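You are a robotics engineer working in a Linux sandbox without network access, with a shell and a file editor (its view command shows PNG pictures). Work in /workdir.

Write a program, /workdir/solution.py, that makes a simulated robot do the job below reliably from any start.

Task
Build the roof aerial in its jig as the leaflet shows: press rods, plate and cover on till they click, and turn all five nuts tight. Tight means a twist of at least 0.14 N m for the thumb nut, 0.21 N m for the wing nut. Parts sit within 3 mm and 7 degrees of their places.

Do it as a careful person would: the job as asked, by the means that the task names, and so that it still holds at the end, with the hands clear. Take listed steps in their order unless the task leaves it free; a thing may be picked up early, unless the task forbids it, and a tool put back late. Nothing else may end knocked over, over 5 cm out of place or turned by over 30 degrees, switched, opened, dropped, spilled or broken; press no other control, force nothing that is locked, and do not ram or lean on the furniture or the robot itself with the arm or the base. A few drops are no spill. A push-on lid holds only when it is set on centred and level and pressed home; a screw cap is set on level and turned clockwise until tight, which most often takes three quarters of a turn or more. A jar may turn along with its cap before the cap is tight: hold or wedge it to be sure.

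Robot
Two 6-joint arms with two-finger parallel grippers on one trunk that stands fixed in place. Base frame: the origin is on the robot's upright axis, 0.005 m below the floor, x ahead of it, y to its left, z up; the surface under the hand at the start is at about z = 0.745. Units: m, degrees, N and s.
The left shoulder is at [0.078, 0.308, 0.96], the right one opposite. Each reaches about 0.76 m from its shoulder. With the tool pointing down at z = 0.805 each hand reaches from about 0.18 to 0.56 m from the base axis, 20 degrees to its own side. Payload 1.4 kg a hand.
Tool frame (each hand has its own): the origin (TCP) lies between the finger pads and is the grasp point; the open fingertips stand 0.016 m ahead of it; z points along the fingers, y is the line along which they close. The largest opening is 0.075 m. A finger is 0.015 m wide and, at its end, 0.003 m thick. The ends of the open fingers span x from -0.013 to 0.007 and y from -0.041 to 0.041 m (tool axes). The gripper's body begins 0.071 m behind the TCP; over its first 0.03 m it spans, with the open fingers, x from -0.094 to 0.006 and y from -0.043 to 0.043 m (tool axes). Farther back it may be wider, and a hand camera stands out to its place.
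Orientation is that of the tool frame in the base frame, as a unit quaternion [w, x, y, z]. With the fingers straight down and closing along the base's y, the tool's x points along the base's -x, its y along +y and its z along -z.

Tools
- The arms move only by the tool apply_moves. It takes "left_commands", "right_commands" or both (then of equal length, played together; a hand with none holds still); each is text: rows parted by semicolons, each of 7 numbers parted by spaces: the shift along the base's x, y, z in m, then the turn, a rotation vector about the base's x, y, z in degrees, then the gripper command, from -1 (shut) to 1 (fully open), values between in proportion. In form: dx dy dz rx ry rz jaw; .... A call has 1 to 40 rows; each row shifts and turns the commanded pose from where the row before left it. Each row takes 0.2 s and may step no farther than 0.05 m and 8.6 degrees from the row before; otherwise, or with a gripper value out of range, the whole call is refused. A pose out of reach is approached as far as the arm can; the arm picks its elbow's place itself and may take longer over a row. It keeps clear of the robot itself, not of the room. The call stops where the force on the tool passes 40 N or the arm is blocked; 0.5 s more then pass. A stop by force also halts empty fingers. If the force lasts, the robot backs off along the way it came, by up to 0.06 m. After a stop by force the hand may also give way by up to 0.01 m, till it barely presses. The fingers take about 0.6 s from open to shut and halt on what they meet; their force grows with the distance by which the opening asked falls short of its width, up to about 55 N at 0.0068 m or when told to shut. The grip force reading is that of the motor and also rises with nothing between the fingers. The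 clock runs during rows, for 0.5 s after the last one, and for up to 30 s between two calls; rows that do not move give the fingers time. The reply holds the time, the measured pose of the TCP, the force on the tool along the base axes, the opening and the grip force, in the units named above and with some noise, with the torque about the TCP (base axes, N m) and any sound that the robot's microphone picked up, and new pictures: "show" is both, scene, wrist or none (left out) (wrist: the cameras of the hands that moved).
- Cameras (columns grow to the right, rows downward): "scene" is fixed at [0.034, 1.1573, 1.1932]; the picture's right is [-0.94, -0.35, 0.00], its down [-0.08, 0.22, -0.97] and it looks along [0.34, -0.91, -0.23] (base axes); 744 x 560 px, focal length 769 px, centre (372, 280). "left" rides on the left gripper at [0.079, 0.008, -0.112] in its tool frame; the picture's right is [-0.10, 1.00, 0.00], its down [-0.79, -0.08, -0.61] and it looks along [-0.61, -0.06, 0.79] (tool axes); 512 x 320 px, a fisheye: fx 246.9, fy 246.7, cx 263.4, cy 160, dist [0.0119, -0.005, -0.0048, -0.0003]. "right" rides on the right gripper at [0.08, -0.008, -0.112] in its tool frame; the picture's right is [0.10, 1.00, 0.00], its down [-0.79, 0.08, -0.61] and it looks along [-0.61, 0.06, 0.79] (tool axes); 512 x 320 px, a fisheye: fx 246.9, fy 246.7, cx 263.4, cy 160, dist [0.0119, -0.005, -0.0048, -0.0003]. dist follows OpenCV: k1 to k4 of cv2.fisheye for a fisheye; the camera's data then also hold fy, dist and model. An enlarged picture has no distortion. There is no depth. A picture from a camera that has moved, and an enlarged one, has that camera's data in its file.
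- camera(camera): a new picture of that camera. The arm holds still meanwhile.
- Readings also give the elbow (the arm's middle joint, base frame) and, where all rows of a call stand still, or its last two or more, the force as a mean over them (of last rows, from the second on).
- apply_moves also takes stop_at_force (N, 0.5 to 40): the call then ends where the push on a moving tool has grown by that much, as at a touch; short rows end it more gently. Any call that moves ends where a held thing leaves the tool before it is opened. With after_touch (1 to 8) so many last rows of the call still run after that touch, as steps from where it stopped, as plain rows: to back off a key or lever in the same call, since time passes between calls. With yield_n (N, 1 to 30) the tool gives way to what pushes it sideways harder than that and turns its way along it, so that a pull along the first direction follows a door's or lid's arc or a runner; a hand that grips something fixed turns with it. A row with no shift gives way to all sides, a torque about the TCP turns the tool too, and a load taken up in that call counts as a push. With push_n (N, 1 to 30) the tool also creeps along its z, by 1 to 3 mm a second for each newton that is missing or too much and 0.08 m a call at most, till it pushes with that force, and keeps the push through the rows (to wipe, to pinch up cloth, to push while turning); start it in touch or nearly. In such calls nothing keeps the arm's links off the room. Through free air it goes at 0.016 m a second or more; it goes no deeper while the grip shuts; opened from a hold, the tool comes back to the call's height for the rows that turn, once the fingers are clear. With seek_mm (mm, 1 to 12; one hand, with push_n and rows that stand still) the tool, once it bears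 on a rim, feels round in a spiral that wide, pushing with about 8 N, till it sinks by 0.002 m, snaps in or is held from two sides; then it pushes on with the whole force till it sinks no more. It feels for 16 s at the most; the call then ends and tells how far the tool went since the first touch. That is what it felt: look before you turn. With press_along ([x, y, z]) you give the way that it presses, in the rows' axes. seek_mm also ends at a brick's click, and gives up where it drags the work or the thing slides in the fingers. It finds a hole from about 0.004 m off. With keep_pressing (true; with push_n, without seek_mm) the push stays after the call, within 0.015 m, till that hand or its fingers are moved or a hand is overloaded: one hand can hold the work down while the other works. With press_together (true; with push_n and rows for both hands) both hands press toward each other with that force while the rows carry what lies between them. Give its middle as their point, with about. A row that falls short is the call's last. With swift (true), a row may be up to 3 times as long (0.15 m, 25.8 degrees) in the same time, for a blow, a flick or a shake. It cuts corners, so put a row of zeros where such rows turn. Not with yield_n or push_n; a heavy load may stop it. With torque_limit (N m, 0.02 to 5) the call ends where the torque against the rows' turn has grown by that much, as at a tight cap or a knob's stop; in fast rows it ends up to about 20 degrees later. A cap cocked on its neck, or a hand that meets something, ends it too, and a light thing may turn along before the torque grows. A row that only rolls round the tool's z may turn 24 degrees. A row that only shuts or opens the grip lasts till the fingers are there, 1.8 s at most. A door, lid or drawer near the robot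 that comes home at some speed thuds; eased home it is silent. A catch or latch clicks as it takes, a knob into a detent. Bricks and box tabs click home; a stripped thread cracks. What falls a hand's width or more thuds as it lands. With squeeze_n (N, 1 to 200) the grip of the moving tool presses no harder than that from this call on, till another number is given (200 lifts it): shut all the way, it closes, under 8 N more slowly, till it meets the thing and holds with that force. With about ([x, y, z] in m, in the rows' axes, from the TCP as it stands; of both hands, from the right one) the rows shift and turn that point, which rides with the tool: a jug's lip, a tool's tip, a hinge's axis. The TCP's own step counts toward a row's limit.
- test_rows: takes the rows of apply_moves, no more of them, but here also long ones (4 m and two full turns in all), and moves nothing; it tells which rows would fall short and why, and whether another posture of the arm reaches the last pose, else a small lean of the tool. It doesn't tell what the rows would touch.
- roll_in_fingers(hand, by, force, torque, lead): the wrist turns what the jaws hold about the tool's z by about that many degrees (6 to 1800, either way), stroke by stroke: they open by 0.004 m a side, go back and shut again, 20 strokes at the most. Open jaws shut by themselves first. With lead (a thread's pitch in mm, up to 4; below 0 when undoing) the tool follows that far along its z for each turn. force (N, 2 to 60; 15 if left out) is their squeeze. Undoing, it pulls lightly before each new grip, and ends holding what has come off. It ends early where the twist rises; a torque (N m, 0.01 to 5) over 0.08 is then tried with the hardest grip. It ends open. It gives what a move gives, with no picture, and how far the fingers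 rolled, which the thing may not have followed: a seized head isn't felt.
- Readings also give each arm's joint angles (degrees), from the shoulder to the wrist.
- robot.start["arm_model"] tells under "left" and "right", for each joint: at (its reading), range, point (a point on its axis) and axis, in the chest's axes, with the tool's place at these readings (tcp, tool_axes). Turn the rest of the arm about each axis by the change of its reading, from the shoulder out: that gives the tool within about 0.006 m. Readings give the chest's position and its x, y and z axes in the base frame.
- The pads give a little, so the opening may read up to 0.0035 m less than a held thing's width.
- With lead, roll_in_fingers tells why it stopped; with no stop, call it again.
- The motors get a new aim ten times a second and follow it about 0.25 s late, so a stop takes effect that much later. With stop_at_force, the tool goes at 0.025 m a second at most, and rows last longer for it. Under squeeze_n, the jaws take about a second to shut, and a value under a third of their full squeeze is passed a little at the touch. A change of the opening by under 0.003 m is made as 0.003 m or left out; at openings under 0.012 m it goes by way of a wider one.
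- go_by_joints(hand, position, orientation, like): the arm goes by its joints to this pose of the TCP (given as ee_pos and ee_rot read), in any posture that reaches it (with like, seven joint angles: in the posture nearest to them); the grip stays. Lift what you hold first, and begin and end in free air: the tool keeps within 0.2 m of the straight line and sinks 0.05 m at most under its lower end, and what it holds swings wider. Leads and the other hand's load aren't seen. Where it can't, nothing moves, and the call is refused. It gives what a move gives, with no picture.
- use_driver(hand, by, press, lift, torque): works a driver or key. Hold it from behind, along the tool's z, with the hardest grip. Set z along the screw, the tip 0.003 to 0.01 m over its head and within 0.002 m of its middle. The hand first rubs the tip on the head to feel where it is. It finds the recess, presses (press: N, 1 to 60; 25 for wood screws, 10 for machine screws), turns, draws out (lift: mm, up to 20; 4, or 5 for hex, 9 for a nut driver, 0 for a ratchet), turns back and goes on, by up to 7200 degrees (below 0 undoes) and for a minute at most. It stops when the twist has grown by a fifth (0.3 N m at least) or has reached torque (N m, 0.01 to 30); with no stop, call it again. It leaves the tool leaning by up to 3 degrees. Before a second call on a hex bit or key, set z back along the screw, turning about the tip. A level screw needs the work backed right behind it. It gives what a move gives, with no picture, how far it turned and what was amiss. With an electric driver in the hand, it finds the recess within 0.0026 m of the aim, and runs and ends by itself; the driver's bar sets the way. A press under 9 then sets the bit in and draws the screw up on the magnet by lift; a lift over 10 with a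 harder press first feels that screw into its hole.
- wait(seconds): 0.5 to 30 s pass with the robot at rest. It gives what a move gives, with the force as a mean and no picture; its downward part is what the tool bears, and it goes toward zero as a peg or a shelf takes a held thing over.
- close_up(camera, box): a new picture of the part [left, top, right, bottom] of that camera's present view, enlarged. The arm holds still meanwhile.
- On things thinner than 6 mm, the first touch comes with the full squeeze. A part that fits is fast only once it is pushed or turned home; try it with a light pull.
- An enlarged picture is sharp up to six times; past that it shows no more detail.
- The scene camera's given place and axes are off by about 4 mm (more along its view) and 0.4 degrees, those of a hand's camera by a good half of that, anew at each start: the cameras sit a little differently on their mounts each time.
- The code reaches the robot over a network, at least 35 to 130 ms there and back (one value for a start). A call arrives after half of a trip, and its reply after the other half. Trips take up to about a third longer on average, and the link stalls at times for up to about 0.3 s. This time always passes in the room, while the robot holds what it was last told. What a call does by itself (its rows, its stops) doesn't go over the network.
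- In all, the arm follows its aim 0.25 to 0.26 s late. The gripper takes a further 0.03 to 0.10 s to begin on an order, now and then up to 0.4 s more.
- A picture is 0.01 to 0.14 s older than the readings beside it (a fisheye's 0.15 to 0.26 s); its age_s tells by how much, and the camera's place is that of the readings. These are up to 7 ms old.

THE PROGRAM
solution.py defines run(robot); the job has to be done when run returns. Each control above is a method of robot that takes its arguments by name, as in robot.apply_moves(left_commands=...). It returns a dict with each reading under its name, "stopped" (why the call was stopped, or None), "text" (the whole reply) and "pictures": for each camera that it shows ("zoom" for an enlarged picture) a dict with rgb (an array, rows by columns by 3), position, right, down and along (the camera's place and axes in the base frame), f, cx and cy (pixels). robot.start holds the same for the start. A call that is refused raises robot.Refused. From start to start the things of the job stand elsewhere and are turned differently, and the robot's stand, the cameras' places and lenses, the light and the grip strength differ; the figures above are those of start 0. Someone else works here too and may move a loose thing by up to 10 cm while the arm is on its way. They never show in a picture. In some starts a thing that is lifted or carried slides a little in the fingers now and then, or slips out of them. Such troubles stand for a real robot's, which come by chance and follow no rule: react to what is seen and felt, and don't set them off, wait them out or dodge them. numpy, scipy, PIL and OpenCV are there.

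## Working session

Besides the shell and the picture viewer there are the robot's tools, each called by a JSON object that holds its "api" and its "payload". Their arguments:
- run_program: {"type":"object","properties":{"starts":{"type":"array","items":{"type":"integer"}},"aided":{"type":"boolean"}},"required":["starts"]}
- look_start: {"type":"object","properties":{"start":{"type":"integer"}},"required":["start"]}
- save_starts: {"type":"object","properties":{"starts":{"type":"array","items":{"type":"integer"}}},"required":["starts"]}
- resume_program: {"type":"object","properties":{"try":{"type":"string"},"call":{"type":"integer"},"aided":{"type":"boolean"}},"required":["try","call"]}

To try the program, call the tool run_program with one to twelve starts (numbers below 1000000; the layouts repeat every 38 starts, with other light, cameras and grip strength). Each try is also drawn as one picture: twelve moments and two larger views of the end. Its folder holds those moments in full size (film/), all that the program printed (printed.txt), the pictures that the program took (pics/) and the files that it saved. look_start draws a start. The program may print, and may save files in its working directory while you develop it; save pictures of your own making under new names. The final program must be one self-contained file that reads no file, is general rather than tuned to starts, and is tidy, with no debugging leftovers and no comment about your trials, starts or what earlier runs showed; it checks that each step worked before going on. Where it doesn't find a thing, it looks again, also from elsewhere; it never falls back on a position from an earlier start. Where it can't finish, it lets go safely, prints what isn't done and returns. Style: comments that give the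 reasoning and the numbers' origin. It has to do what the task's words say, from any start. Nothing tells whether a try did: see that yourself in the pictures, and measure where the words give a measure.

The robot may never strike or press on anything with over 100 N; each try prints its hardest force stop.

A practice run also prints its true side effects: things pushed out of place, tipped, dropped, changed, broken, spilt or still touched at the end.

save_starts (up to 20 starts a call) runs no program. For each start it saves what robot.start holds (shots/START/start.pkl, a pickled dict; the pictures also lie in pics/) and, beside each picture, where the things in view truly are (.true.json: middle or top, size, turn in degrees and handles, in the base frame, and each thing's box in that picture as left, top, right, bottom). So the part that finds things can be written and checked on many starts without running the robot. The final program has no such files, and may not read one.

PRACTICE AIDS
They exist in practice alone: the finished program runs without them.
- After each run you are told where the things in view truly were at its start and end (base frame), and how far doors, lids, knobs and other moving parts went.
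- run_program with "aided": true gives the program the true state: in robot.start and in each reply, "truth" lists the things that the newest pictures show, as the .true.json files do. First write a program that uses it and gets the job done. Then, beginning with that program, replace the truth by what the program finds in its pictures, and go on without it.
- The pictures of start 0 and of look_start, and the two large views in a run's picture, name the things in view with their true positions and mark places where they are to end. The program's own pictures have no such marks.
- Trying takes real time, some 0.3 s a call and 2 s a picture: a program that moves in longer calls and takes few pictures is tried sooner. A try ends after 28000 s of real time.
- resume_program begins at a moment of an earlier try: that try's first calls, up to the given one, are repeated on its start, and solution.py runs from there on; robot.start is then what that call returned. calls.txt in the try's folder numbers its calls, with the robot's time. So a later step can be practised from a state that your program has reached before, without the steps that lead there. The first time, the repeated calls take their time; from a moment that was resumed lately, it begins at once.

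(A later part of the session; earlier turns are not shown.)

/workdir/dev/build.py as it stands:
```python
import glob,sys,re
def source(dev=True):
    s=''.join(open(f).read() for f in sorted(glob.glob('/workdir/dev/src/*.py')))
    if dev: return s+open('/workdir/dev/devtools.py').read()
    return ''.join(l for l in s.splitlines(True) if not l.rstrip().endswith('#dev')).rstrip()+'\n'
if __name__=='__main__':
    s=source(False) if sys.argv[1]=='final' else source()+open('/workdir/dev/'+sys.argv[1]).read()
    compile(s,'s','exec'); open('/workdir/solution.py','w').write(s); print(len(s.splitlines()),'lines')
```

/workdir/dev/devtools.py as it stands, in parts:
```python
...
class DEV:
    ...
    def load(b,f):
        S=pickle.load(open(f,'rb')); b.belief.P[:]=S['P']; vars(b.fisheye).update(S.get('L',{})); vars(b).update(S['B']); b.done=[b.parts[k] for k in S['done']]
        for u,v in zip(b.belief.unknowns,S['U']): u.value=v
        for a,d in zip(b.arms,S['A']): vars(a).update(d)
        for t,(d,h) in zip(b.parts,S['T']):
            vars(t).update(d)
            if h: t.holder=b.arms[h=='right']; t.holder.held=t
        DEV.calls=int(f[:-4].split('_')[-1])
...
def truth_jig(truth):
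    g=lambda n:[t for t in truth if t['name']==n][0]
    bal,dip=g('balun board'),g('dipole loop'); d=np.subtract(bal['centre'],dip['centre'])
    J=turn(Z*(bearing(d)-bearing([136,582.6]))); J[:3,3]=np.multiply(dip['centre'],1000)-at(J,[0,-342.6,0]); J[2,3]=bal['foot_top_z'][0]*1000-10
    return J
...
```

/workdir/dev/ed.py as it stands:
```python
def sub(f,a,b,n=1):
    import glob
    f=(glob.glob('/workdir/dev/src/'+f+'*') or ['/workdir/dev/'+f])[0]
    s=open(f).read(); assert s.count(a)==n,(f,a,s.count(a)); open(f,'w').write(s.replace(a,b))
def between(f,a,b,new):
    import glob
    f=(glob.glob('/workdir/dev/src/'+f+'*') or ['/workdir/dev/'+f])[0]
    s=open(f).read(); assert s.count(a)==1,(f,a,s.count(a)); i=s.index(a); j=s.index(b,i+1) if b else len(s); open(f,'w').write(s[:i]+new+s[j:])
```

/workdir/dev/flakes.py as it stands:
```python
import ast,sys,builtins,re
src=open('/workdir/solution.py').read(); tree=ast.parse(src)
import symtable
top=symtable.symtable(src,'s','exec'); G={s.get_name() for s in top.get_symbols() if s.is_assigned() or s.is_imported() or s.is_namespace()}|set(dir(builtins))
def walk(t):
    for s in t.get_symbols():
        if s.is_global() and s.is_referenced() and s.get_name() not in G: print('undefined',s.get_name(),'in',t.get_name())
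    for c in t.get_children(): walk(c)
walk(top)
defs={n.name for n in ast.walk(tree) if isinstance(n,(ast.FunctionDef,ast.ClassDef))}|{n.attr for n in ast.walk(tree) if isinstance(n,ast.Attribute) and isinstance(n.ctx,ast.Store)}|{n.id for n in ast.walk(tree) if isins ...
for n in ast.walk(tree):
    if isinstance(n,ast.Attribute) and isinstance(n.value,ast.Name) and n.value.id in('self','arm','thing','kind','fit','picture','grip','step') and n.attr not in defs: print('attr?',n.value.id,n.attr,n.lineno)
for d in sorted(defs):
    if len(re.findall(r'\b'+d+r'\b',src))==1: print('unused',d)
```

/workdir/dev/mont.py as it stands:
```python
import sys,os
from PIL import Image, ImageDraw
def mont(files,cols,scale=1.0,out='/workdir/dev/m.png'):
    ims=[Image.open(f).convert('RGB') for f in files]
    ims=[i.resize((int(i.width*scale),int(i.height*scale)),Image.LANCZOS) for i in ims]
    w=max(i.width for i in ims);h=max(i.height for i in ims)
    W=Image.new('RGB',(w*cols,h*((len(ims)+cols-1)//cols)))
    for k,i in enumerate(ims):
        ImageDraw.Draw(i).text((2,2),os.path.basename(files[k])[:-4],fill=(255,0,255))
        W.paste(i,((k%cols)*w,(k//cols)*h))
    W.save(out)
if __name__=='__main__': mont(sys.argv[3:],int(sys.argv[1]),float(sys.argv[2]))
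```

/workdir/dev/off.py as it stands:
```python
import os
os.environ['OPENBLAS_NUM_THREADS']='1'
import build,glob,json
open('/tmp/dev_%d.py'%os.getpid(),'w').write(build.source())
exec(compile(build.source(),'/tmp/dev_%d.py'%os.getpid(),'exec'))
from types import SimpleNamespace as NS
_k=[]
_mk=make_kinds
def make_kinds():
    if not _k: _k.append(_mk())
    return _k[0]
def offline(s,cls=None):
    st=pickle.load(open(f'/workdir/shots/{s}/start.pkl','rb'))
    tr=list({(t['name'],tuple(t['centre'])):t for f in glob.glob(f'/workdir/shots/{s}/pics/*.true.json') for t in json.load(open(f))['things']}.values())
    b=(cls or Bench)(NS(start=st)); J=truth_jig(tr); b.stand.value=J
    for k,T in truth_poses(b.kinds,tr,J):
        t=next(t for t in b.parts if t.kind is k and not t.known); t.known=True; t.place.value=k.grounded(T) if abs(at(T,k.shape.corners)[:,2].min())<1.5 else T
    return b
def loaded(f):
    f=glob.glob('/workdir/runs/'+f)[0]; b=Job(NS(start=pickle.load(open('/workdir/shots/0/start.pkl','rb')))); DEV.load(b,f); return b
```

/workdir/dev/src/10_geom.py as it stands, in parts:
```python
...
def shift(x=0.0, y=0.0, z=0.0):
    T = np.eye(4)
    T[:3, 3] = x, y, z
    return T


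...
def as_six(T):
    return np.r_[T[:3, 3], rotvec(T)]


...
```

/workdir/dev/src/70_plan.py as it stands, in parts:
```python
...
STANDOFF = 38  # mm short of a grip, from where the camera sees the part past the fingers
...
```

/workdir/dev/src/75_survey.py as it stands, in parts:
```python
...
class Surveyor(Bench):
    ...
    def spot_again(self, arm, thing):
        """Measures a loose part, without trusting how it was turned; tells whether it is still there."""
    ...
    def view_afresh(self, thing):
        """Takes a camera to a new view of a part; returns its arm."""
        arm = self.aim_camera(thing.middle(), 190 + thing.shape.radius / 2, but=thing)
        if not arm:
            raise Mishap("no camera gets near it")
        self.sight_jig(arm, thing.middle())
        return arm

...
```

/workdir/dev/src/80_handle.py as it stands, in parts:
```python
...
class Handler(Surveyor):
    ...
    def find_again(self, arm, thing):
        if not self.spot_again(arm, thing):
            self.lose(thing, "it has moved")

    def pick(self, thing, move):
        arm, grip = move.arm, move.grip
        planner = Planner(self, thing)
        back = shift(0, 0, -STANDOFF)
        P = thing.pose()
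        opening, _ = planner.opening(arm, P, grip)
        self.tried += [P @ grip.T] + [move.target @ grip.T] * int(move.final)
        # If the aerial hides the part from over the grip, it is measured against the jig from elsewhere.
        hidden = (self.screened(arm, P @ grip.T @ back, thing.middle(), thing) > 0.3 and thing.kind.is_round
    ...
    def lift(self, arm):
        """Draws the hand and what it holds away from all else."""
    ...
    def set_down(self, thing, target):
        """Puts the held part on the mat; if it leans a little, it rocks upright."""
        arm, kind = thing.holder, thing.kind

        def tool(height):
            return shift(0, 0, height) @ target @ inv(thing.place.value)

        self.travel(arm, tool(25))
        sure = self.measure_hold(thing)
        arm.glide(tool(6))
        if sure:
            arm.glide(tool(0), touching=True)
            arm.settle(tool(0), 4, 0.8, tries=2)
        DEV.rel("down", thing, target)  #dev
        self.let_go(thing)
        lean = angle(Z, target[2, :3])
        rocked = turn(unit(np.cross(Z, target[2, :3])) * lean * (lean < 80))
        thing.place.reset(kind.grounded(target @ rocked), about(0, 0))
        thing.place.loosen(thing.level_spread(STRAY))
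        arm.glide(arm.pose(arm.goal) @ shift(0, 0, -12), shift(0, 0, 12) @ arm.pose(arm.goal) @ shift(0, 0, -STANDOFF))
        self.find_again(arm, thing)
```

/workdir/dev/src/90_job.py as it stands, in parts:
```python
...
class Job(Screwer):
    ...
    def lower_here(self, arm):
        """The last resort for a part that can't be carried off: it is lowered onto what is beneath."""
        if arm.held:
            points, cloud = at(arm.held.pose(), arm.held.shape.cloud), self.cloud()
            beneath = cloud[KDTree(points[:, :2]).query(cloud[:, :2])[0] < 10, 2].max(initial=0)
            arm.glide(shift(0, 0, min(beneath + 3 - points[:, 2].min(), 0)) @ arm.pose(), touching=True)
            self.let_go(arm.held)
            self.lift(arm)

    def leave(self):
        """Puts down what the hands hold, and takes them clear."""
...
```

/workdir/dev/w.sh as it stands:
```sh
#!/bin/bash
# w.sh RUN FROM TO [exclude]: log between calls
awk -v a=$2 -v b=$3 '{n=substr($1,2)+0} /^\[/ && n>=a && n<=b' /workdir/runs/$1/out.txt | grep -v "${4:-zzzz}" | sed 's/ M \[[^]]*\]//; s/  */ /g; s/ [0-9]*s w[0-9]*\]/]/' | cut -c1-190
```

```bash
cd /workdir/dev; grep "plan long rod\|MISHAP" ../runs/050_start56/out.txt | sed 's/  */ /g' | cut -c1-200; grep "plan medium rod\|MISHAP" ../runs/050_start49/out.txt | sed 's/  */ /g' | cut -c1-200; ./w.sh 050_start55 820 900 swing | grep -v "settle\|sink" | head -70
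```

```text
[357 490s w953] plan long rod 9.7 left via [-58.2 488.6 9.3] -> [-116.3 398.5 8. ] up 141 90 w 27.6 tip [1. 0. 7.1] lean 1 50
[357 490s w972] plan long rod 11.06 left via [167.1 468.4 7.4] -> [-146.3 365.5 8. ] up 91 90 w 8.1 tip [ 2.1 22.4 19.4] lean 47 47
[374 527s w1007] plan long rod 5.86 left via [-118.2 396.7 8. ] -> [-95. 382. 1.7] up 90 12 w 7.88 tip [ 4.4 26. 18.7] lean 10 68
[390 549s w1027] plan long rod 1.69 left final [-96.3 381.7 -0.1] -> [ 0. 89.6 36. ] up 0 0 w 16.0 tip [-0. 1.9 14.8] lean 20 20
[476 694s w1264] plan long rod 11.22 left via [167.2 468.3 7.4] -> [-146.3 365.5 8. ] up 91 90 w 8.1 tip [ 2.1 22.4 19.4] lean 47 47
[499 740s w1304] plan long rod 5.93 left via [-146.1 363.8 8.1] -> [-95. 382. 1.7] up 90 12 w 7.88 tip [ 4.4 26. 18.7] lean 10 68
[513 759s w1323] plan long rod 1.79 left final [-95.7 382.5 -0. ] -> [ 0. 51.6 36. ] up 0 0 w 16.0 tip [-0. 1.9 14.8] lean 20 20
[109 159s w432] plan medium rod 1.63 left final [ 84.7 377.9 0. ] -> [ 0. 127.6 36. ] up 0 0 w 16.0 tip [-0. -1.9 14.8] lean 20 20
[264 341s w710] plan medium rod 4.56 left via [-46.6 527.5 -0.4] -> [-35. 402. 1.7] up 85 12 w 7.93 tip [ 3.9 26. 17.2] lean 26 48
[264 341s w710] plan medium rod 1.63 left final [ 84.8 378.6 0. ] -> [ 0. 203.6 36. ] up 0 0 w 16.0 tip [-0. -1.9 14.8] lean 20 20
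[264 341s w718] plan medium rod 9.23 left via [196.4 341.3 8. ] -> [-81.5 343.3 8. ] up 90 90 w 27.6 tip [1.1 0. 7. ] lean 40 40
[300 388s w784] plan medium rod 4.6 left via [-46.5 527.5 -0.4] -> [-75. 332. 1.7] up 85 12 w 7.93 tip [ 3.9 26. 17.2] lean 26 48
[300 388s w788] plan medium rod 9.29 left via [196.8 341. 8. ] -> [-81.5 353.3 8. ] up 90 90 w 27.6 tip [1.1 0. 7. ] lean 40 40
[317 414s w820] plan medium rod 1.15 left final [-74.4 332.7 0. ] -> [ 0. 165.6 36. ] up 0 0 w 16.0 tip [ 0. 0. 14.5] lean 0 0
[391 533s w1024] plan medium rod 9.2 left via [197.3 340.7 8. ] -> [-81.5 353.3 8. ] up 90 90 w 27.6 tip [1.1 0. 7. ] lean 40 40
[407 559s w1048] plan medium rod 5.3 left via [-82.4 353.2 8. ] -> [-35. 402. 1.7] up 90 12 w 7.88 tip [ 4.4 26. 18.7] lean 10 68
[423 582s w1069] plan medium rod 1.22 left final [-35.8 403.2 -0.1] -> [ 0. 127.6 36. ] up 0 0 w 16.0 tip [ 0. 0. 14.5] lean 0 0
[926 1284s w2317] MISHAP it has moved
[821] fit 376 r wing nut held sc 0.58 len 19 d [ 0.1 0. -0.1] [-0.1 0.6 0.3] sur 0.6
[823] down [-1.6 -0.4 0.8 -0.1 0.2 0. ] F [-1.2, 0.9, 0.0] gap 31.7
[826] fit 377 r wing nut sc 0.0 len 0 d [0. 0. 0.] [ 0. -0. 13.] sur None
[826] blob 378 [ 75. -258.] 0 None [('wing nut', 0.0, 0, 100, 0)]
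[826] blob 379 [ 75. -258.] 1 None [('wing nut', -0.03, 0, 100, 0)]
[826] blob 380 [ 75. -258.] 2 None [('wing nut', 0.42, 116, 85, 43)]
[826] fit 381 r wing nut sc 0.0 len 0 d [0. 0. 0.] [ 0. -0. 13.] sur None
[826] MISHAP it has moved
[826] aim right [ 75. -258. 8.] -0.17 [-6.5 34.3 79.3 62. 0.9 7.6] 0.0
[828] fit 382 r jig sc 0.7 len 119 d [-1.2 -0.4 0.1] [0. 0.1 0. ] sur 2.0
[830] blob 383 [ 68. -338.] 0 None [('wing nut', 0.34, 184, 76, 38)]
[830] blob 384 [ 68. -338.] 1 None [('wing nut', 0.36, 166, 77, 40)]
[830] blob 385 [ 68. -338.] 2 None [('wing nut', 0.34, 167, 87, 56)]
[831] blob 386 [ 68. -315.] 0 None [('wing nut', 0.33, 184, 76, 32)]
[831] blob 387 [ 68. -315.] 1 None [('wing nut', 0.35, 166, 77, 33)]
[831] blob 388 [ 68. -315.] 2 None [('wing nut', 0.37, 171, 88, 52)]
[832] blob 389 [ 78. -262.] 0 None [('wing nut', 0.68, 173, 64, 0)]
[832] blob 390 [ 78. -262.] 1 None [('wing nut', 0.67, 173, 64, 0)]
[832] blob 391 [ 78. -262.] 2 None [('wing nut', 0.54, 173, 64, 0)]
[833] blob 392 [ 141. -256.] 0 None [('wing nut', 0.29, 184, 46, 20)]
[833] blob 393 [ 141. -256.] 1 None [('wing nut', 0.27, 191, 43, 1)]
[833] blob 394 [ 141. -256.] 2 None [('wing nut', 0.32, 174, 52, 2)]
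[834] blob 395 [ 68. -372.] 0 None [('wing nut', 0.36, 184, 64, 38)]
[834] blob 396 [ 68. -372.] 1 None [('wing nut', 0.38, 195, 65, 46)]
[834] blob 397 [ 68. -372.] 2 None [('wing nut', 0.3, 151, 78, 54)]
[835] blob 398 [ 141. -175.] 0 None [('wing nut', 0.36, 119, 70, 33)]
[835] blob 399 [ 141. -175.] 1 None [('wing nut', 0.34, 163, 46, 39)]
[835] blob 400 [ 141. -175.] 2 None [('wing nut', 0.36, 149, 68, 41)]
[836] blob 401 [ 0. -432.] 0 None [('wing nut', 0.35, 185, 82, 26)]
[836] blob 402 [ 0. -432.] 1 None [('wing nut', 0.33, 185, 87, 41)]
[836] blob 403 [ 0. -432.] 2 None [('wing nut', 0.37, 168, 95, 46)]
[836] aim right [ 74.5 -258.3 9.5] -0.06 [ 1.7 50. 68.6 62.7 -14.5 -0.7] 0.0
[838] fit 404 r jig sc 0.76 len 123 d [ 0.3 -0.2 0. ] [ 0. -0. 0.] sur 0.53
[839] fit 405 r wing nut sc 0.65 len 186 d [-0.5 0.6 0.2] [-0. 0. 0.2] sur 1.44
[839] plan wing nut 6.28 right via [-169.2 -227.9 6.7] -> [ 84.5 -168. 6.7] up 88 88 w 9.3 tip [-1.4 2.9 4.7] lean 20 20
[839] plan wing nut 1.04 right final [ 74.2 -258.1 0. ] -> [ 0. -194.1 71. ] up 0 0 w 32.6 tip [ 0. 0. 10.] lean 0 0
[841] fit 406 r wing nut sc 0.68 len 181 d [-0.6 -0.5 0.2] [-0.1 -0.2 -0.2] sur 1.56
[845] gap 31.7 32.6 56.0
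[845] lift [0. 0. 3.] [ 0. 0. 41.]
[847] fit 407 r wing nut held sc 0.72 len 141 d [-0.7 -0.2 3.7] [ 0.2 -1.1 0.3] sur 2.95
[849] fit 408 r jig sc 0.73 len 73 d [-0.5 -0.3 0.2] [ 0. -0. -0.1] sur 1.26
[849] fit 409 r strap sc 0.78 len 274 d [-0.9 0.2 -0.6] [-0.1 -0.2 0. ] sur 2.18
[849] fit 410 r saddle sc 0.82 len 166 d [ 0.2 -0.1 0.1] [ 0. -0.2 -0.1] sur 0.85
[849] fit 411 r wing nut held sc 0.73 len 141 d [-0.5 0.6 1.3] [ 0.1 -0.3 0.1] sur 1.28
[851] fit 412 r jig sc 0.74 len 58 d [0.4 0.1 0.3] [ 0. -0. 0.] sur 1.2
[851] fit 413 r strap sc 0.76 len 170 d [0.4 0.3 0.4] [-0.2 -0.1 0.3] sur 1.86
[851] fit 414 r saddle sc 0.81 len 118 d [0.2 0. 0. ] [-0. -0. 0.1] sur 1.02
[851] fit 415 r wing nut held sc 0.73 len 141 d [-0.3 0.4 1. ] [ 0.2 -0.2 0.1] sur 1.05
[851] seen [-0.1 1.5 16.8 0.1 0.1 -0.1] F [-1.6, 0.0, 0.4] gap 31.7
[855] lift [0. 0. 3.] [ 0. 0. 41.]
[857] fit 416 r jig sc 0.75 len 52 d [-0.1 0.2 -0. ] [ 0. -0. 0.] sur 0.74
[857] fit 417 r strap sc 0.8 len 203 d [-0. 0. 0.1] [-0. -0.1 0.4] sur 1.27
[857] fit 418 r saddle sc 0.8 len 109 d [ 0. -0.1 0. ] [-0. 0. 0.1] sur 0.41
[857] fit 419 r wing nut sc 0.75 len 181 d [-0.6 0.5 0.5] [-0.1 -0.4 -0. ] sur 0.69
[857] end [-0.6 0.2 7.7 -0. -0.5 0.1]
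[857] stroke right -340 220 32.6 10.0
[859] fit 420 r jig sc 0.72 len 72 d [-0.1 -0.2 0.2] [ 0. -0. -0.] sur 0.48
[859] fit 421 r strap sc 0.74 len 275 d [ 0.1 -0.5 0.6] [-0.3 1.1 0.6] sur 3.07
[859] fit 422 r saddle sc 0.77 len 105 d [ 0.2 -0.1 -0.2] [-0. -0.2 0.1] sur 0.84
[859] fit 423 r wing nut sc 0.72 len 174 d [ 0.2 -1.2 -0.5] [0.1 0.2 0.2] sur 1.79
[859] nut [-0.1 -0.4 6.3 0.1 0. 30.2]
[860] down [ 0.2 -0.6 -0.5] [0.8, 0.0, -0.7]
[862] twist 220.0 219.85 [-0.3 -0.4 -0.9] [-1.6, -1.7, 2.3] Mz 0.03 31.7
[864] stroke right 0 200 32.6 10.0
[866] fit 424 r jig sc 0.68 len 40 d [0.4 0.2 0.1] [ 0. -0. 0.] sur 0.73
[866] fit 425 r strap sc 0.84 len 253 d [ 0.3 -0.5 0.7] [ 0.1 -0.2 0.2] sur 1.85
[866] fit 426 r saddle sc 0.0 len 0 d [-0. 0. -0.] [-0. -0. 0.] sur None
[866] fit 427 r wing nut sc 0.7 len 188 d [ 0.1 -0.6 0.3] [0. 0. 0.1] sur 1.23
[866] nut [ -0.1 -0.4 5.5 0.2 -0.2 170.6]
[867] down [0.3 0.3 0.6] [0.2, 0.4, 0.0]
```

```bash
cd /workdir/dev; R=../runs/050_start55; ./w.sh 050_start55 790 821 swing | grep "plan\|held\|gap"; python mont.py 4 0.7 $R/f0821_* $R/f0826_377* $R/f0884_* $R/f0889_*wingnut.jpg; ./w.sh 050_start55 874 890 swing | grep "plan\|wing"
```

```text
[796] gap 23.0 24.0 56.0
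[798] fit 364 r strap held sc 0.78 len 274 d [-0. -0.9 -0.4] [-0.2 0.8 0.6] sur 1.15
[800] fit 367 r strap held sc 0.79 len 274 d [-0.1 0.1 0.1] [ 0.6 0. -0.2] sur 1.3
[802] fit 370 r strap held sc 0.78 len 276 d [-0.1 0.1 0.2] [ 0.1 0. -0.1] sur 0.54
[802] seen [-2.2 -0.4 16.3 0. 0.4 -0.1] F [1.0, -1.0, -1.2] gap 23.0
[807] sink 9 [-0.5 -0.8 8.4 -0.2 0.2 -0.1] F [-0.8, -0.1, -0.5] gap 23.0
[808] sink 1 [-0.1 -0.3 1.3 -0.2 -0.3 -0.1] F [1.8, -0.4, 0.6] gap 23.0
[811] plan wing nut 4.24 right via [-169.2 -227.9 6.7] -> [ 75. -188. 2.8] up 88 25 w 32.6 tip [ 0. -3.5 12. ] lean 28 35
[811] plan wing nut 3.98 right via [ 38.7 -284.7 6.7] -> [ 75. -258. 3.8] up 88 35 w 32.6 tip [ 0. -3.8 12.6] lean 18 35
[817] gap 31.7 32.6 56.3
[819] fit 375 r wing nut held sc 0.72 len 129 d [ 0.1 0.3 -0.4] [-1.8 2. -0.2] sur 1.48
[821] fit 376 r wing nut held sc 0.58 len 19 d [ 0.1 0. -0.1] [-0.1 0.6 0.3] sur 0.6
[881] fit 429 r wing nut held sc 0.74 len 112 d [ 0.2 -0.4 -0.8] [ 0.2 -1.3 -0.4] sur 1.26
[883] fit 430 r wing nut held sc 0.6 len 19 d [-0.1 -0.1 -0.1] [0.1 0.6 0. ] sur 0.92
[889] fit 431 r wing nut sc 0.0 len 0 d [0. 0. 0.] [ 0. -0. 13.] sur None
[889] blob 432 [ 75. -258.] 0 None [('wing nut', 0.0, 0, 100, 0)]
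[889] blob 433 [ 75. -258.] 1 None [('wing nut', -0.03, 0, 100, 0)]
[889] blob 434 [ 75. -258.] 2 None [('wing nut', 0.37, 122, 80, 48)]
[889] fit 435 r wing nut sc 0.0 len 0 d [0. 0. 0.] [ 0. -0. 13.] sur NoneTraceback (most recent call last):
  File "/workdir/dev/mont.py", line 12, in <module>
    if __name__=='__main__': mont(sys.argv[3:],int(sys.argv[1]),float(sys.argv[2]))
                             ~~~~^^^^^^^^^^^^^^^^^^^^^^^^^^^^^^^^^^^^^^^^^^^^^^^^^^
  File "/workdir/dev/mont.py", line 4, in mont
    ims=[Image.open(f).convert('RGB') for f in files]
         ~~~~~~~~~~^^^
    fp = builtins.open(filename, "rb")
FileNotFoundError: [Errno 2] No such file or directory: '../runs/050_start55/f0884_*'
```

View /workdir/dev/m.png

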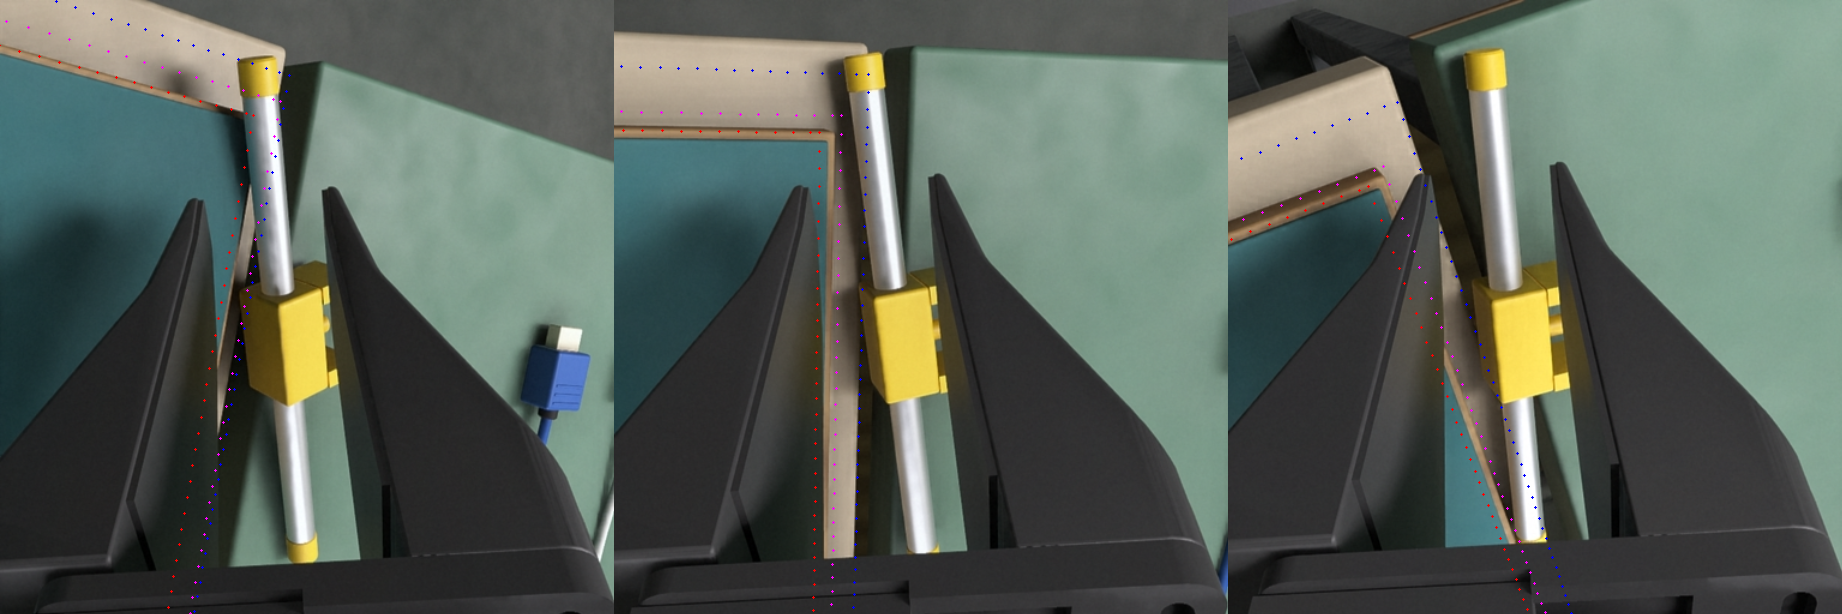

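```bash
cd /workdir/dev; cat > e.py <<'E'
from ed import *
sub('80', '''    def pick(self, thing, move):''', '''    def see_how_it_lies(self, arm, thing):
        """Measures a part that the hand has just left, from elsewhere if it doesn't show from here."""
        if not self.spot_again(arm, thing):
            self.find_again(self.view_afresh(thing), thing)

    def pick(self, thing, move):''')
sub('80', '''        self.lift(arm)
        self.find_again(arm, thing)
''', '''        self.lift(arm)
        self.see_how_it_lies(arm, thing)
''')
sub('80', '''shift(0, 0, -STANDOFF))
        self.find_again(arm, thing)
''', '''shift(0, 0, -STANDOFF))
        self.see_how_it_lies(arm, thing)
''')
E
python e.py; ./w.sh 050_start56 893 950 | grep -v "settle\|blob" | head -80; cat src/87*
```

```text
[895] gap 23.2 24.0 58.9
[895] lift [0. 0. 3.] [ 0. 0. 41.]
[897] fit 412 r saddle held sc 0.75 len 251 d [0.1 1.1 0.5] [ 0.7 -0.1 0.3] sur 1.19
[897] swing right 1 22
[899] fit 413 r jig sc 0.69 len 115 d [ 0.1 -0.7 -0.3] [ 0. -0. 0.] sur 1.94
[899] fit 414 r saddle held sc 0.75 len 251 d [-0.1 0.1 -0.2] [-0. 0.1 0.1] sur 0.51
[901] fit 415 r jig sc 0.7 len 96 d [0.4 1. 0.3] [-0. -0. 0.] sur 3.33
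[901] fit 416 r saddle held sc 0.76 len 251 d [-0.1 0.1 -0.1] [0. 0.1 0.1] sur 0.46
[901] seen [-2.9 -1.2 31.3 -0.1 0.4 0.2] F [-0.8, -0.1, -1.4] gap 23.2
[907] sink 23 [-0.7 0.5 22. 0.3 0. -0. ] F [-2.0, -0.9, -0.8] gap 23.2
[908] sink 1 [-0.9 -0. 1. 0. 0.2 -0. ] F [-0.9, -0.7, 0.3] gap 23.2
[909] lift [0. 0. 3.] [ 0. 0. 41.]
[911] fit 417 r jig sc 0.69 len 147 d [0.6 1.2 0.4] [ 0.1 -0.1 -0. ] sur 2.12
[911] fit 418 r saddle sc 0.77 len 357 d [ 0.7 -0.1 0.3] [-0.3 -0.6 0. ] sur 0.8
[911] end [-0.5 -0.5 1.1 -0.3 -0.3 0. ]
[911] DONE saddle [0.7 1.1 0.4]
[911] STEP 17 strap
[911] plan strap 2.38 right final [ 141.4 -214. 10. ] -> [ 0. -228.1 62. ] up 1 0 w 25.94 tip [ 1.2 -1.9 5.4] lean 20 19
[911] swing right 3 22
[913] fit 419 r strap sc 0.76 len 466 d [-0.3 0.5 0.3] [0.1 0.1 0. ] sur 0.45
[918] gap 24.9 25.94 59.4
[918] lift [0. 0. 3.] [ 0. 0. 41.]
[920] fit 420 r strap held sc 0.77 len 318 d [-0.4 -0.1 1. ] [ 0.4 -1.2 -1.1] sur 1.49
[920] swing right 1 22
[922] fit 421 r jig sc 0.61 len 20 d [-1.3 0. -0.1] [-0. 0. -0.] sur 1.73
[922] fit 422 r saddle sc 0.76 len 160 d [-0.8 -0.1 0. ] [-0.5 -0. -0.1] sur 2.01
[922] fit 423 r strap held sc 0.76 len 318 d [-0.2 0.2 0.4] [ 0.2 -0.5 -0.1] sur 1.07
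[924] fit 424 r jig sc 0.64 len 16 d [ 0.3 -0. 0.2] [-0. -0. 0.] sur 1.0
[924] fit 425 r saddle sc 0.74 len 146 d [ 0.4 -0. 0.2] [-0.5 0.1 -0.1] sur 1.71
[924] fit 426 r strap held sc 0.76 len 318 d [-0.1 0.2 0.4] [ 0.1 -0.3 -0. ] sur 0.96
[924] seen [-1.1 -0.9 17.7 -0.1 0.1 0. ] F [0.8, -0.7, -0.4] gap 24.9
[930] sink 9 [ 0.7 1.1 14.4 0. -0.3 0.2] F [-0.9, -0.5, 2.6] gap 24.5
[933] fit 427 r jig sc 0.64 len 16 d [0. 0. 0.2] [-0. -0. 0.] sur 0.81
[933] fit 428 r saddle sc 0.46 len 139 d [-1.1 -1.1 0. ] [-0.4 0.2 0.2] sur 4.26
[933] fit 429 r strap held sc 0.77 len 302 d [ 1.5 0.5 -1.2] [ 0.4 -6.7 -1.5] sur 16.64
[933] seen [ 2.2 0.9 16.6 0.5 -5.9 -1.4] F [2.0, 0.0, -0.5] gap 23.4
[938] sink 9 [-0.7 -0.4 6.7 -0.1 0.2 -0.1] F [1.3, 1.0, -0.9] gap 23.4
[939] sink 1 [-0.2 -0.7 2.9 -0.2 -0.2 -0.1] F [-1.8, 1.0, 1.3] gap 23.4
[940] lift [0. 0. 3.] [ 0. 0. 41.]
[942] fit 430 r jig sc 0.7 len 50 d [ 0.4 -0.7 0.2] [ 0. -0. -0.] sur 1.31
[942] fit 431 r saddle sc 0.25 len 130 d [-0.2 0.4 -0.1] [ 0. -0. -0.1] sur None
[942] fit 432 r strap sc 0.82 len 311 d [ 0.5 -0.8 -2.1] [ 0.5 -0.5 0.3] sur 1.19
[942] end [ 0.2 -1.1 0.9 0.3 -0.6 0.1]
[942] DONE strap [1.2 0.9 0.7]
[942] STEP 18 wing nut
[942] plan wing nut 6.13 right via [ -94.4 -242.5 10.3] -> [-136.8 -152.7 6.7] up 118 88 w 32.6 tip [ 0. -1.9 14.7] lean 8 22
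[942] plan wing nut 4.14 right via [-119.3 -181.3 6.7] -> [ -65. -278. 2.8] up 88 25 w 32.6 tip [ 0. -3.5 12. ] lean 28 35
[942] swing right 1 22
[944] fit 433 r wing nut sc 0.64 len 175 d [-0.5 1.2 0.4] [0.2 0.1 1.8] sur 2.56
[947] gap 31.7 32.6 58.8
[947] lift [0. 0. 3.] [ 0. 0. 41.]
[949] fit 434 r wing nut held sc 0.69 len 141 d [ 1.9 -2.5 1.6] [ 0.6 0.5 -0.8] sur 2.74
[949] swing right 2 22

# ----------------------------------------------------------------------------
# Turning the nuts
# ----------------------------------------------------------------------------

# A stroke begins with the nut at yaw, and depth is how far the fingers then reach below its top.
Stroke = namedtuple("Stroke", "arm grip yaw length depth")
FINGER_ROOM = 9  # how much wider than a nut the fingers open
TIGHT = {"thumb nut": 0.14, "wing nut": 0.21}  # N m, from the task
LEAD = 0.9 / 360  # mm for a degree; the threads are M5 and M6
MOST_TURNS = 12  # nearly twice what a thread is long
ANY_YAW = [0.3, 0.3, 1, 0.3, 0.3, 36]  # a spread that takes in every turn of a wing nut


class Screwer(Builder):
    def round_about(self, thing, seat):
        """What stands near a nut. The fingertips pass over what is low, or rest on it, as on the balun's core."""
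        cloud = self.cloud(but=thing)
        return cloud[(norm(cloud - seat[:3, 3], axis=1) < 200) & (cloud[:, 2] > seat[2, 3] + 13)]

    def strokes(self, thing, seat):
        """All clockwise turns of a nut on its seat that the arms have room for."""
        cloud, yaws = self.round_about(thing, seat), np.arange(0, -360, -10)
        for arm, grip in itertools.product(self.arms, thing.kind.twists):
            poses = np.array([seat @ turn(Z * yaw) @ grip.T for yaw in yaws])
            depth = thing.shape.corners[:, 2].max() - at(grip.T, FINGER.corners)[:, 2].min()
            costs = self.reach_cost(arm, poses) + self.reach_cost(arm, shift(0, 0, depth + 16) @ poses)
            free = [np.isfinite(cost) and self.clearance(T, grip.width + FINGER_ROOM, cloud) > 2
                    and self.elbow_room(arm, T, cloud) > 0 for cost, T in zip(costs, poses)]
            for k in np.flatnonzero(free):
                yield Stroke(arm, grip, yaws[k], 10 * (np.argmin(np.roll(free, -k)) - 1), depth)

    def askew(self, thing, stroke):
        """How far the fingers would be turned from the nut's wings, as a share of what they bear.

        The blades are wide enough for wing tips 16 degrees askew; closing on the hub, they square the wings up.
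        """
        turned = wrap(stroke.yaw - bearing(thing.pose()[:3, 0]), 360 / thing.kind.order)
        return abs(turned) / (16 if stroke.grip.width > 30 else 24)

    def best_stroke(self, thing, strokes):
        """The stroke that turns farthest from how the nut stands."""
        def merit(stroke):
            askew = self.askew(thing, stroke)
            return (stroke.length - 25 * askew ** 2 - 1000 * (askew > 0.8 or stroke.length < 20)
                    - 0.5 * angle(stroke.grip.T[:3, 2], -Z) - 50 * stroke.grip.cost)

        return max(strokes, key=merit)

    def take_nut(self, thing, seat, strokes):
        """Grips the nut on its stud for the best of the strokes, and returns that."""
        def tool(height):
            P = thing.pose()
            return shift(*P[:2, 3], max(P[2, 3], seat[2, 3]) + height) @ turn(Z * stroke.yaw) @ stroke.grip.T

        for attempt in range(5):
            stroke = self.best_stroke(thing, strokes)
            arm = stroke.arm
            DEV.say("stroke", arm.side, stroke.yaw, stroke.length, stroke.grip.width, angle(stroke.grip.T[:3, 2], -Z))  #dev
            arm.opening = stroke.grip.width + FINGER_ROOM
            self.travel(arm, tool(stroke.depth + 9))
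            if not self.sight_seat(arm, thing, seat) and not attempt:
                self.confirm(arm, thing, seat)
            elif self.askew(thing, stroke) < 1.1:
                break
        DEV.rel("nut", thing, seat)  #dev
        arm.settle(tool(stroke.depth + 6), 2.5, 6, tries=2)
        arm.glide(tool(0), pace=6, touching=True)
        arm.settle(tool(0), 3, 2, tries=3, touching=True)
        DEV.say("    down", at(arm.pose(), Z * 16) - at(tool(0), Z * 16), arm.reply[arm.side + "_wrist_force"])  #dev
        arm.jaws(0)
        if not arm.grips(stroke.grip):
            self.leave_nut(arm, thing, stroke)
            thing.place.loosen(ANY_YAW)
            raise Mishap("the fingers missed the nut")
        return stroke

    def twist(self, arm, thing, angles, **options):
        """Turns the hand about the nut's axis; returns how far it got and the torque that it then bears."""
        T, axis = arm.pose(), thing.pose()[:3, 3]
        # The aerial weighs under 3 N and lies loose in the jig, so the hand keeps it down.
        arm.bear_down([shift(0, 0, -a * LEAD) @ turn_about(axis, Z * -a) @ T for a in angles],
                      [2] * len(angles), at(inv(T), axis), **options)
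        turned = (-rotvec(arm.pose() @ inv(T))[2] + 20) % 360 - 20
        thing.place.reset(thing.place.estimate() @ turn(Z * -turned) @ shift(0, 0, -turned * LEAD), about(0, 0))
        force, torque = arm.reply[arm.side + "_wrist_force"], arm.reply[arm.side + "_ft_torque"]
        torque = (torque + np.cross(arm.pose()[:3, 3] - axis, force) / 1000)[2]
        DEV.say("    twist", angles[-1], turned, at(arm.pose() @ inv(T), axis) - axis, force, "Mz", torque, arm.gap)  #dev
        return turned, torque

    def leave_nut(self, arm, thing, stroke):
        arm.jaws(stroke.grip.width + FINGER_ROOM)
        arm.glide(shift(0, 0, stroke.depth + 13) @ arm.pose(), touching=True)
        thing.place.loosen([0, 0, 0.5, 0.1, 0.1, 8])

    def tighten(self, arm, thing, room, enough):
        """Turns on in small steps, within room degrees; tells whether the torque stayed above enough."""
        torques = [0]
        while room > 0 and len(torques) < 16:
            turned, torque = self.twist(arm, thing, [8])
            room -= turned
            torques.append(torque)
            if min(torques[-2:]) > enough or torque > 1.35 * enough:
                return True
        return False

    def screw(self, thing, seat):
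        """Runs a nut down its stud, and tightens it."""
        tight = TIGHT[thing.kind.name]
        strokes = list(self.strokes(thing, seat))
        if not strokes:
            raise GiveUp("no hand has room to turn the " + thing.kind.name)
        # The stud tells where the nut is; the pictures then need only tell how high, and how it is turned.
        P = thing.pose()
        thing.place.reset(shift(*seat[:2, 3], P[2, 3]) @ turn(Z * bearing(P[:3, 0])), [0.4, 0.4, 1.5, 0.5, 0.5, 3])
        thing.threaded = True
        idle = [0.06]  # the torques read while it runs freely: the joints' friction
        total = stalls = 0
        while total < MOST_TURNS * 360 and len(idle) < 100:
            stroke = self.take_nut(thing, seat, strokes)
            arm = stroke.arm
            turned, torque = self.twist(arm, thing, eased(stroke.length // 24 + 2) * stroke.length,
                                        swift=True, torque_limit=tight)
            total += turned
            idle.append(torque)
            # Half as much again as is asked for, since a reading scatters by 0.04 N m.
            enough = max(np.median(idle), 0.06) + 1.5 * tight
            done = ((turned < stroke.length - 8 or torque > enough - tight / 2)
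                    and self.tighten(arm, thing, stroke.length + 8 - turned, enough))
            self.leave_nut(arm, thing, stroke)
            if DEV.fast and len(idle) > (3 if thing.kind.order > 2 else 2): return  #dev
            if "crack" in self.heard:
                raise GiveUp("a thread has stripped")
            if done:
                self.sight_seat(arm, thing, seat)
                DEV.rel("tight", thing, seat)  #dev
                # A finger that meets something raises the torque too, so a nut that looks high is tried again.
                stalls += 1
                if self.misfit(thing, seat)[1] < 2 or stalls > 2:
                    return
        raise Mishap("the nut doesn't get tight")
```

{"api": "save_starts", "payload": {"starts": [76,77,78,79,80,81,82,83,84,85,86,87,88,89,90,91,92,93,94,95]}}

```text
shots/76: start.pkl, pics/000_scene.true.json, pics/000_right.true.json, pics/000_left.true.json
shots/77: start.pkl, pics/000_scene.true.json, pics/000_right.true.json, pics/000_left.true.json
shots/78: start.pkl, pics/000_scene.true.json, pics/000_right.true.json, pics/000_left.true.json
shots/79: start.pkl, pics/000_scene.true.json, pics/000_right.true.json, pics/000_left.true.json
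shots/80: start.pkl, pics/000_scene.true.json, pics/000_right.true.json, pics/000_left.true.json
shots/81: start.pkl, pics/000_scene.true.json, pics/000_right.true.json, pics/000_left.true.json
shots/82: start.pkl, pics/000_scene.true.json, pics/000_right.true.json, pics/000_left.true.json
shots/83: start.pkl, pics/000_scene.true.json, pics/000_right.true.json, pics/000_left.true.json
shots/84: start.pkl, pics/000_scene.true.json, pics/000_right.true.json, pics/000_left.true.json
shots/85: start.pkl, pics/000_scene.true.json, pics/000_right.true.json, pics/000_left.true.json
shots/86: start.pkl, pics/000_scene.true.json, pics/000_right.true.json, pics/000_left.true.json
shots/87: start.pkl, pics/000_scene.true.json, pics/000_right.true.json, pics/000_left.true.json
shots/88: start.pkl, pics/000_scene.true.json, pics/000_right.true.json, pics/000_left.true.json
shots/89: start.pkl, pics/000_scene.true.json, pics/000_right.true.json, pics/000_left.true.json
shots/90: start.pkl, pics/000_scene.true.json, pics/000_right.true.json, pics/000_left.true.json
shots/91: start.pkl, pics/000_scene.true.json, pics/000_right.true.json, pics/000_left.true.json
shots/92: start.pkl, pics/000_scene.true.json, pics/000_right.true.json, pics/000_left.true.json
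shots/93: start.pkl, pics/000_scene.true.json, pics/000_right.true.json, pics/000_left.true.json
shots/94: start.pkl, pics/000_scene.true.json, pics/000_right.true.json, pics/000_left.true.json
shots/95: start.pkl, pics/000_scene.true.json, pics/000_right.true.json, pics/000_left.true.json
```

{"api": "save_starts", "payload": {"starts": [114,115,116,117,118,119,120,121,122,123,124,125,126,127,128,129,130,131,132,133]}}

```text
shots/114: start.pkl, pics/000_scene.true.json, pics/000_right.true.json, pics/000_left.true.json
shots/115: start.pkl, pics/000_scene.true.json, pics/000_right.true.json, pics/000_left.true.json
shots/116: start.pkl, pics/000_scene.true.json, pics/000_right.true.json, pics/000_left.true.json
shots/117: start.pkl, pics/000_scene.true.json, pics/000_right.true.json, pics/000_left.true.json
shots/118: start.pkl, pics/000_scene.true.json, pics/000_right.true.json, pics/000_left.true.json
shots/119: start.pkl, pics/000_scene.true.json, pics/000_right.true.json, pics/000_left.true.json
shots/120: start.pkl, pics/000_scene.true.json, pics/000_right.true.json, pics/000_left.true.json
shots/121: start.pkl, pics/000_scene.true.json, pics/000_right.true.json, pics/000_left.true.json
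shots/122: start.pkl, pics/000_scene.true.json, pics/000_right.true.json, pics/000_left.true.json
shots/123: start.pkl, pics/000_scene.true.json, pics/000_right.true.json, pics/000_left.true.json
shots/124: start.pkl, pics/000_scene.true.json, pics/000_right.true.json, pics/000_left.true.json
shots/125: start.pkl, pics/000_scene.true.json, pics/000_right.true.json, pics/000_left.true.json
shots/126: start.pkl, pics/000_scene.true.json, pics/000_right.true.json, pics/000_left.true.json
shots/127: start.pkl, pics/000_scene.true.json, pics/000_right.true.json, pics/000_left.true.json
shots/128: start.pkl, pics/000_scene.true.json, pics/000_right.true.json, pics/000_left.true.json
shots/129: start.pkl, pics/000_scene.true.json, pics/000_right.true.json, pics/000_left.true.json
shots/130: start.pkl, pics/000_scene.true.json, pics/000_right.true.json, pics/000_left.true.json
shots/131: start.pkl, pics/000_scene.true.json, pics/000_right.true.json, pics/000_left.true.json
shots/132: start.pkl, pics/000_scene.true.json, pics/000_right.true.json, pics/000_left.true.json
shots/133: start.pkl, pics/000_scene.true.json, pics/000_right.true.json, pics/000_left.true.json
```

```bash
cd /workdir/dev; cat > t74.py <<'E'
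from off import *
rows={}
for s in sorted(int(os.path.basename(d)) for d in glob.glob('/workdir/shots/*')):
    tr=list({(t['name'],tuple(t['centre'])):t for f in glob.glob(f'/workdir/shots/{s}/pics/*.true.json') for t in json.load(open(f))['things']}.values())
    try: J=as_six(truth_jig(tr)); rows.setdefault(s%38,[]).append('%3d: %4.0f %4.0f %3.0f %4.0f'%(s,J[0],J[1],J[2],J[5]))
    except Exception as e: rows.setdefault(s%38,[]).append('%3d: ?'%s+' '*17)
for k in sorted(rows): print(' | '.join(rows[k]))
E
python t74.py
```

```text
  0:  486 -135 757   -4 |  38:  486 -135 751   -4 |  76:  486 -135 749   -4 | 114:  486 -135 754   -4 | 380000:  486 -135 755   -4
  1:  468  -62 749    5 |  39:  468  -62 761    5 |  77:  468  -62 747    5 | 115:  468  -62 748    5 | 380001:  468  -62 756    5
  2:  472  -44 758   -2 |  40:  472  -44 759   -2 |  78:  472  -44 744   -2 | 116:  472  -44 760   -2 | 380002:  472  -44 747   -2
  3:  386   65 761   -0 |  41:  386   65 748   -0 |  79:  386   65 752   -0 | 117:  386   65 758   -0 | 380003:  386   65 759   -0
  4:  364 -112 746   -4 |  42:  464 -119 743   -4 |  80:  364 -112 752   -4 | 118:  364 -112 749   -4 | 380004:  364 -112 745   -4
  5:  385 -105 746   -5 |  43:  385 -105 758   -5 |  81:  494  -14 745   -5 | 119:  385 -105 759   -5 | 380005:  385 -105 752   -5
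  6:  529  -79 742    5 |  44:  301 -220 746  -40 |  82:  429  -87 757    5 | 120:  429  -87 756    5 | 158:  429  -87 759    5 | 380006:  429  -87 757    5
  7:  359   68 760    7 |  45:  476  -69 745    7 |  83:  359   68 761    7 | 121:  476  -69 745    7 | 380007:  359   68 758    7
  8:  521 -102 747   -6 |  46:  521 -102 761   -6 |  84:  521 -102 743   -6 | 122:  521 -102 743   -6 | 380008:  521 -102 751   -6
  9:  444   21 746    1 |  47:  444   21 755    1 |  85:  444   21 760    1 | 123:  444   21 744    1 | 380009:  444   21 751    1
 10:  414  -84 759    4 |  48:  414  -84 761    4 |  86:  414  -84 743    4 | 124:  414  -84 744    4 | 380010:  414  -84 752    4
 11:  398   -4 759   -3 |  49:  450   43 743   -3 |  87:  398   -5 752   -3 | 125:  398   -5 760   -3 | 380011:  398   -5 758   -3
 12:  433   84 746    4 |  50:  433   84 760    4 |  88:  433   84 755    4 | 126:  433   84 761    4 | 380012:  433   84 755    4
 13:  406  -83 745   -2 |  51:  406  -83 750   -2 |  89:  406  -83 758   -2 | 127:  406  -83 762   -2 | 380013:  406  -83 754   -2
 14:  378   81 761    2 |  52:  378   81 752    2 |  90:  378   81 746    2 | 128:  378   81 756    2 | 380014:  378   81 760    2
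 15:  509   24 762   -1 |  53:  509   24 755   -1 |  91:  509   24 750   -1 | 129:  509   24 753   -1 | 380015:  509   24 762   -1
 16:  406  -32 754    6 |  54:  351   12 761    6 |  92:  505  -22 744    6 | 130:  406  -32 752    6 | 380016:  406  -32 756    6
 17:  389  -95 755   -1 |  55:  389  -95 753   -1 |  93:  389  -95 748   -1 | 131:  389  -95 759   -1 | 380017:  389  -95 746   -1
 18:  521   14 751   -4 |  56:  521   14 759   -4 |  94:  521   14 752   -4 | 132:  521   14 748   -4 | 380018:  521   14 760   -4
 19:  476    6 752    5 |  57:  476    6 744    5 |  95:  476    6 749    5 | 133:  476    6 750    5 | 380019:  476    6 760    5
```

```bash
cd /workdir/dev; grep -n "def truth_jig" -A8 devtools.py; python mont.py 3 0.9 ../shots/44/pics/000_scene.png ../shots/44/pics/000_left.png ../shots/44/pics/000_right.png
```

```text
76:def truth_jig(truth):
77-    g=lambda n:[t for t in truth if t['name']==n][0]
78-    bal,dip=g('balun board'),g('dipole loop'); d=np.subtract(bal['centre'],dip['centre'])
79-    J=turn(Z*(bearing(d)-bearing([136,582.6]))); J[:3,3]=np.multiply(dip['centre'],1000)-at(J,[0,-342.6,0]); J[2,3]=bal['foot_top_z'][0]*1000-10
80-    return J
81-NAMES={'short director rod':'short rod','medium director rod':'medium rod','long director rod':'long rod','terminal plate':'plate','terminal cover':'cover','dipole loop':'dipole','balun board':'balun','thumb nut':'thumb nut','reflector grid':'reflector','nylon washer':'washer','mast saddle':'saddle','mast strap':'strap','wing nut':'wing nut'}
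82-def truth_poses(kinds,truth,J):
83-    for t in truth:
84-        if t['name'] in NAMES:
```

View /workdir/dev/m.png

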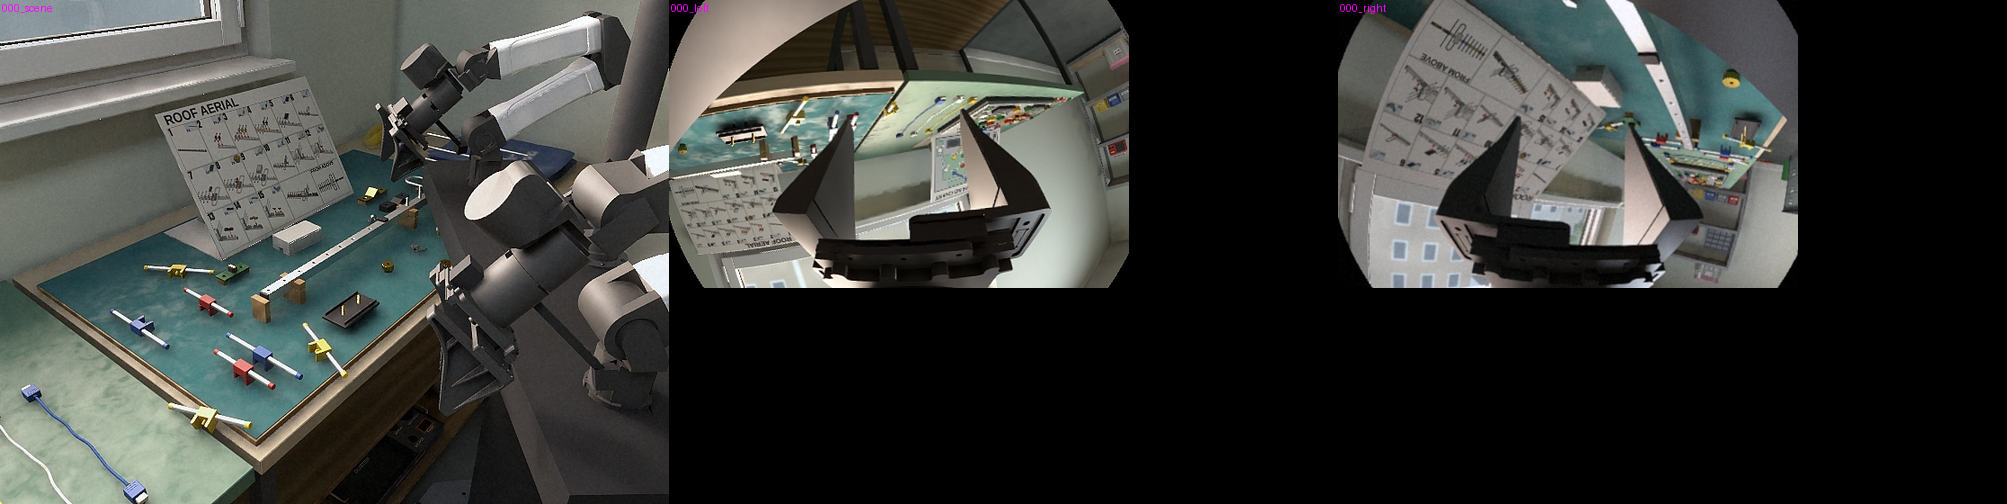

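```bash
cd /workdir/dev; cat r7.py; cat conf* 2>/dev/null; python build.py r7.py; python flakes.py
```

```text
def run(robot):
    DEV.out=open('out.txt','w')
    import traceback,glob
    b=Job(Spy(robot))
    C=eval(open('/workdir/dev/conf').read())
    DEV.fast=C.get('fast',False)
    try:
        if robot.start['time_s']>1:
            DEV.load(b,glob.glob('/workdir/runs/'+C['state'])[0])
            for a in b.arms: a.read(robot.start)
        else:
            b.find_jig(); b.search(); b.surveyed=True; DEV.check(b); DEV.save(b,'s')
        for k in range(sum(t.fitted for t in b.parts),C.get('last',20)):
            DEV.say('STEP',k,STEPS[k].kind); DEV.limit=time.time()+C.get('limit',1500)
            b.take_step(STEPS[k:])
            DEV.save(b,'k%d'%k)
        b.leave()
        DEV.say('FINISHED')
    except Exception: DEV.say(traceback.format_exc()); DEV.save(b,'x')
dict(limit=900,fast=True)
2906 lines
attr? grip _replace 995
attr? picture get 399
attr? picture get 402
unused __array_ufunc__
unused __getattr__
unused __matmul__
unused __rmatmul__
unused raw
unused tr
unused truth_jig
```

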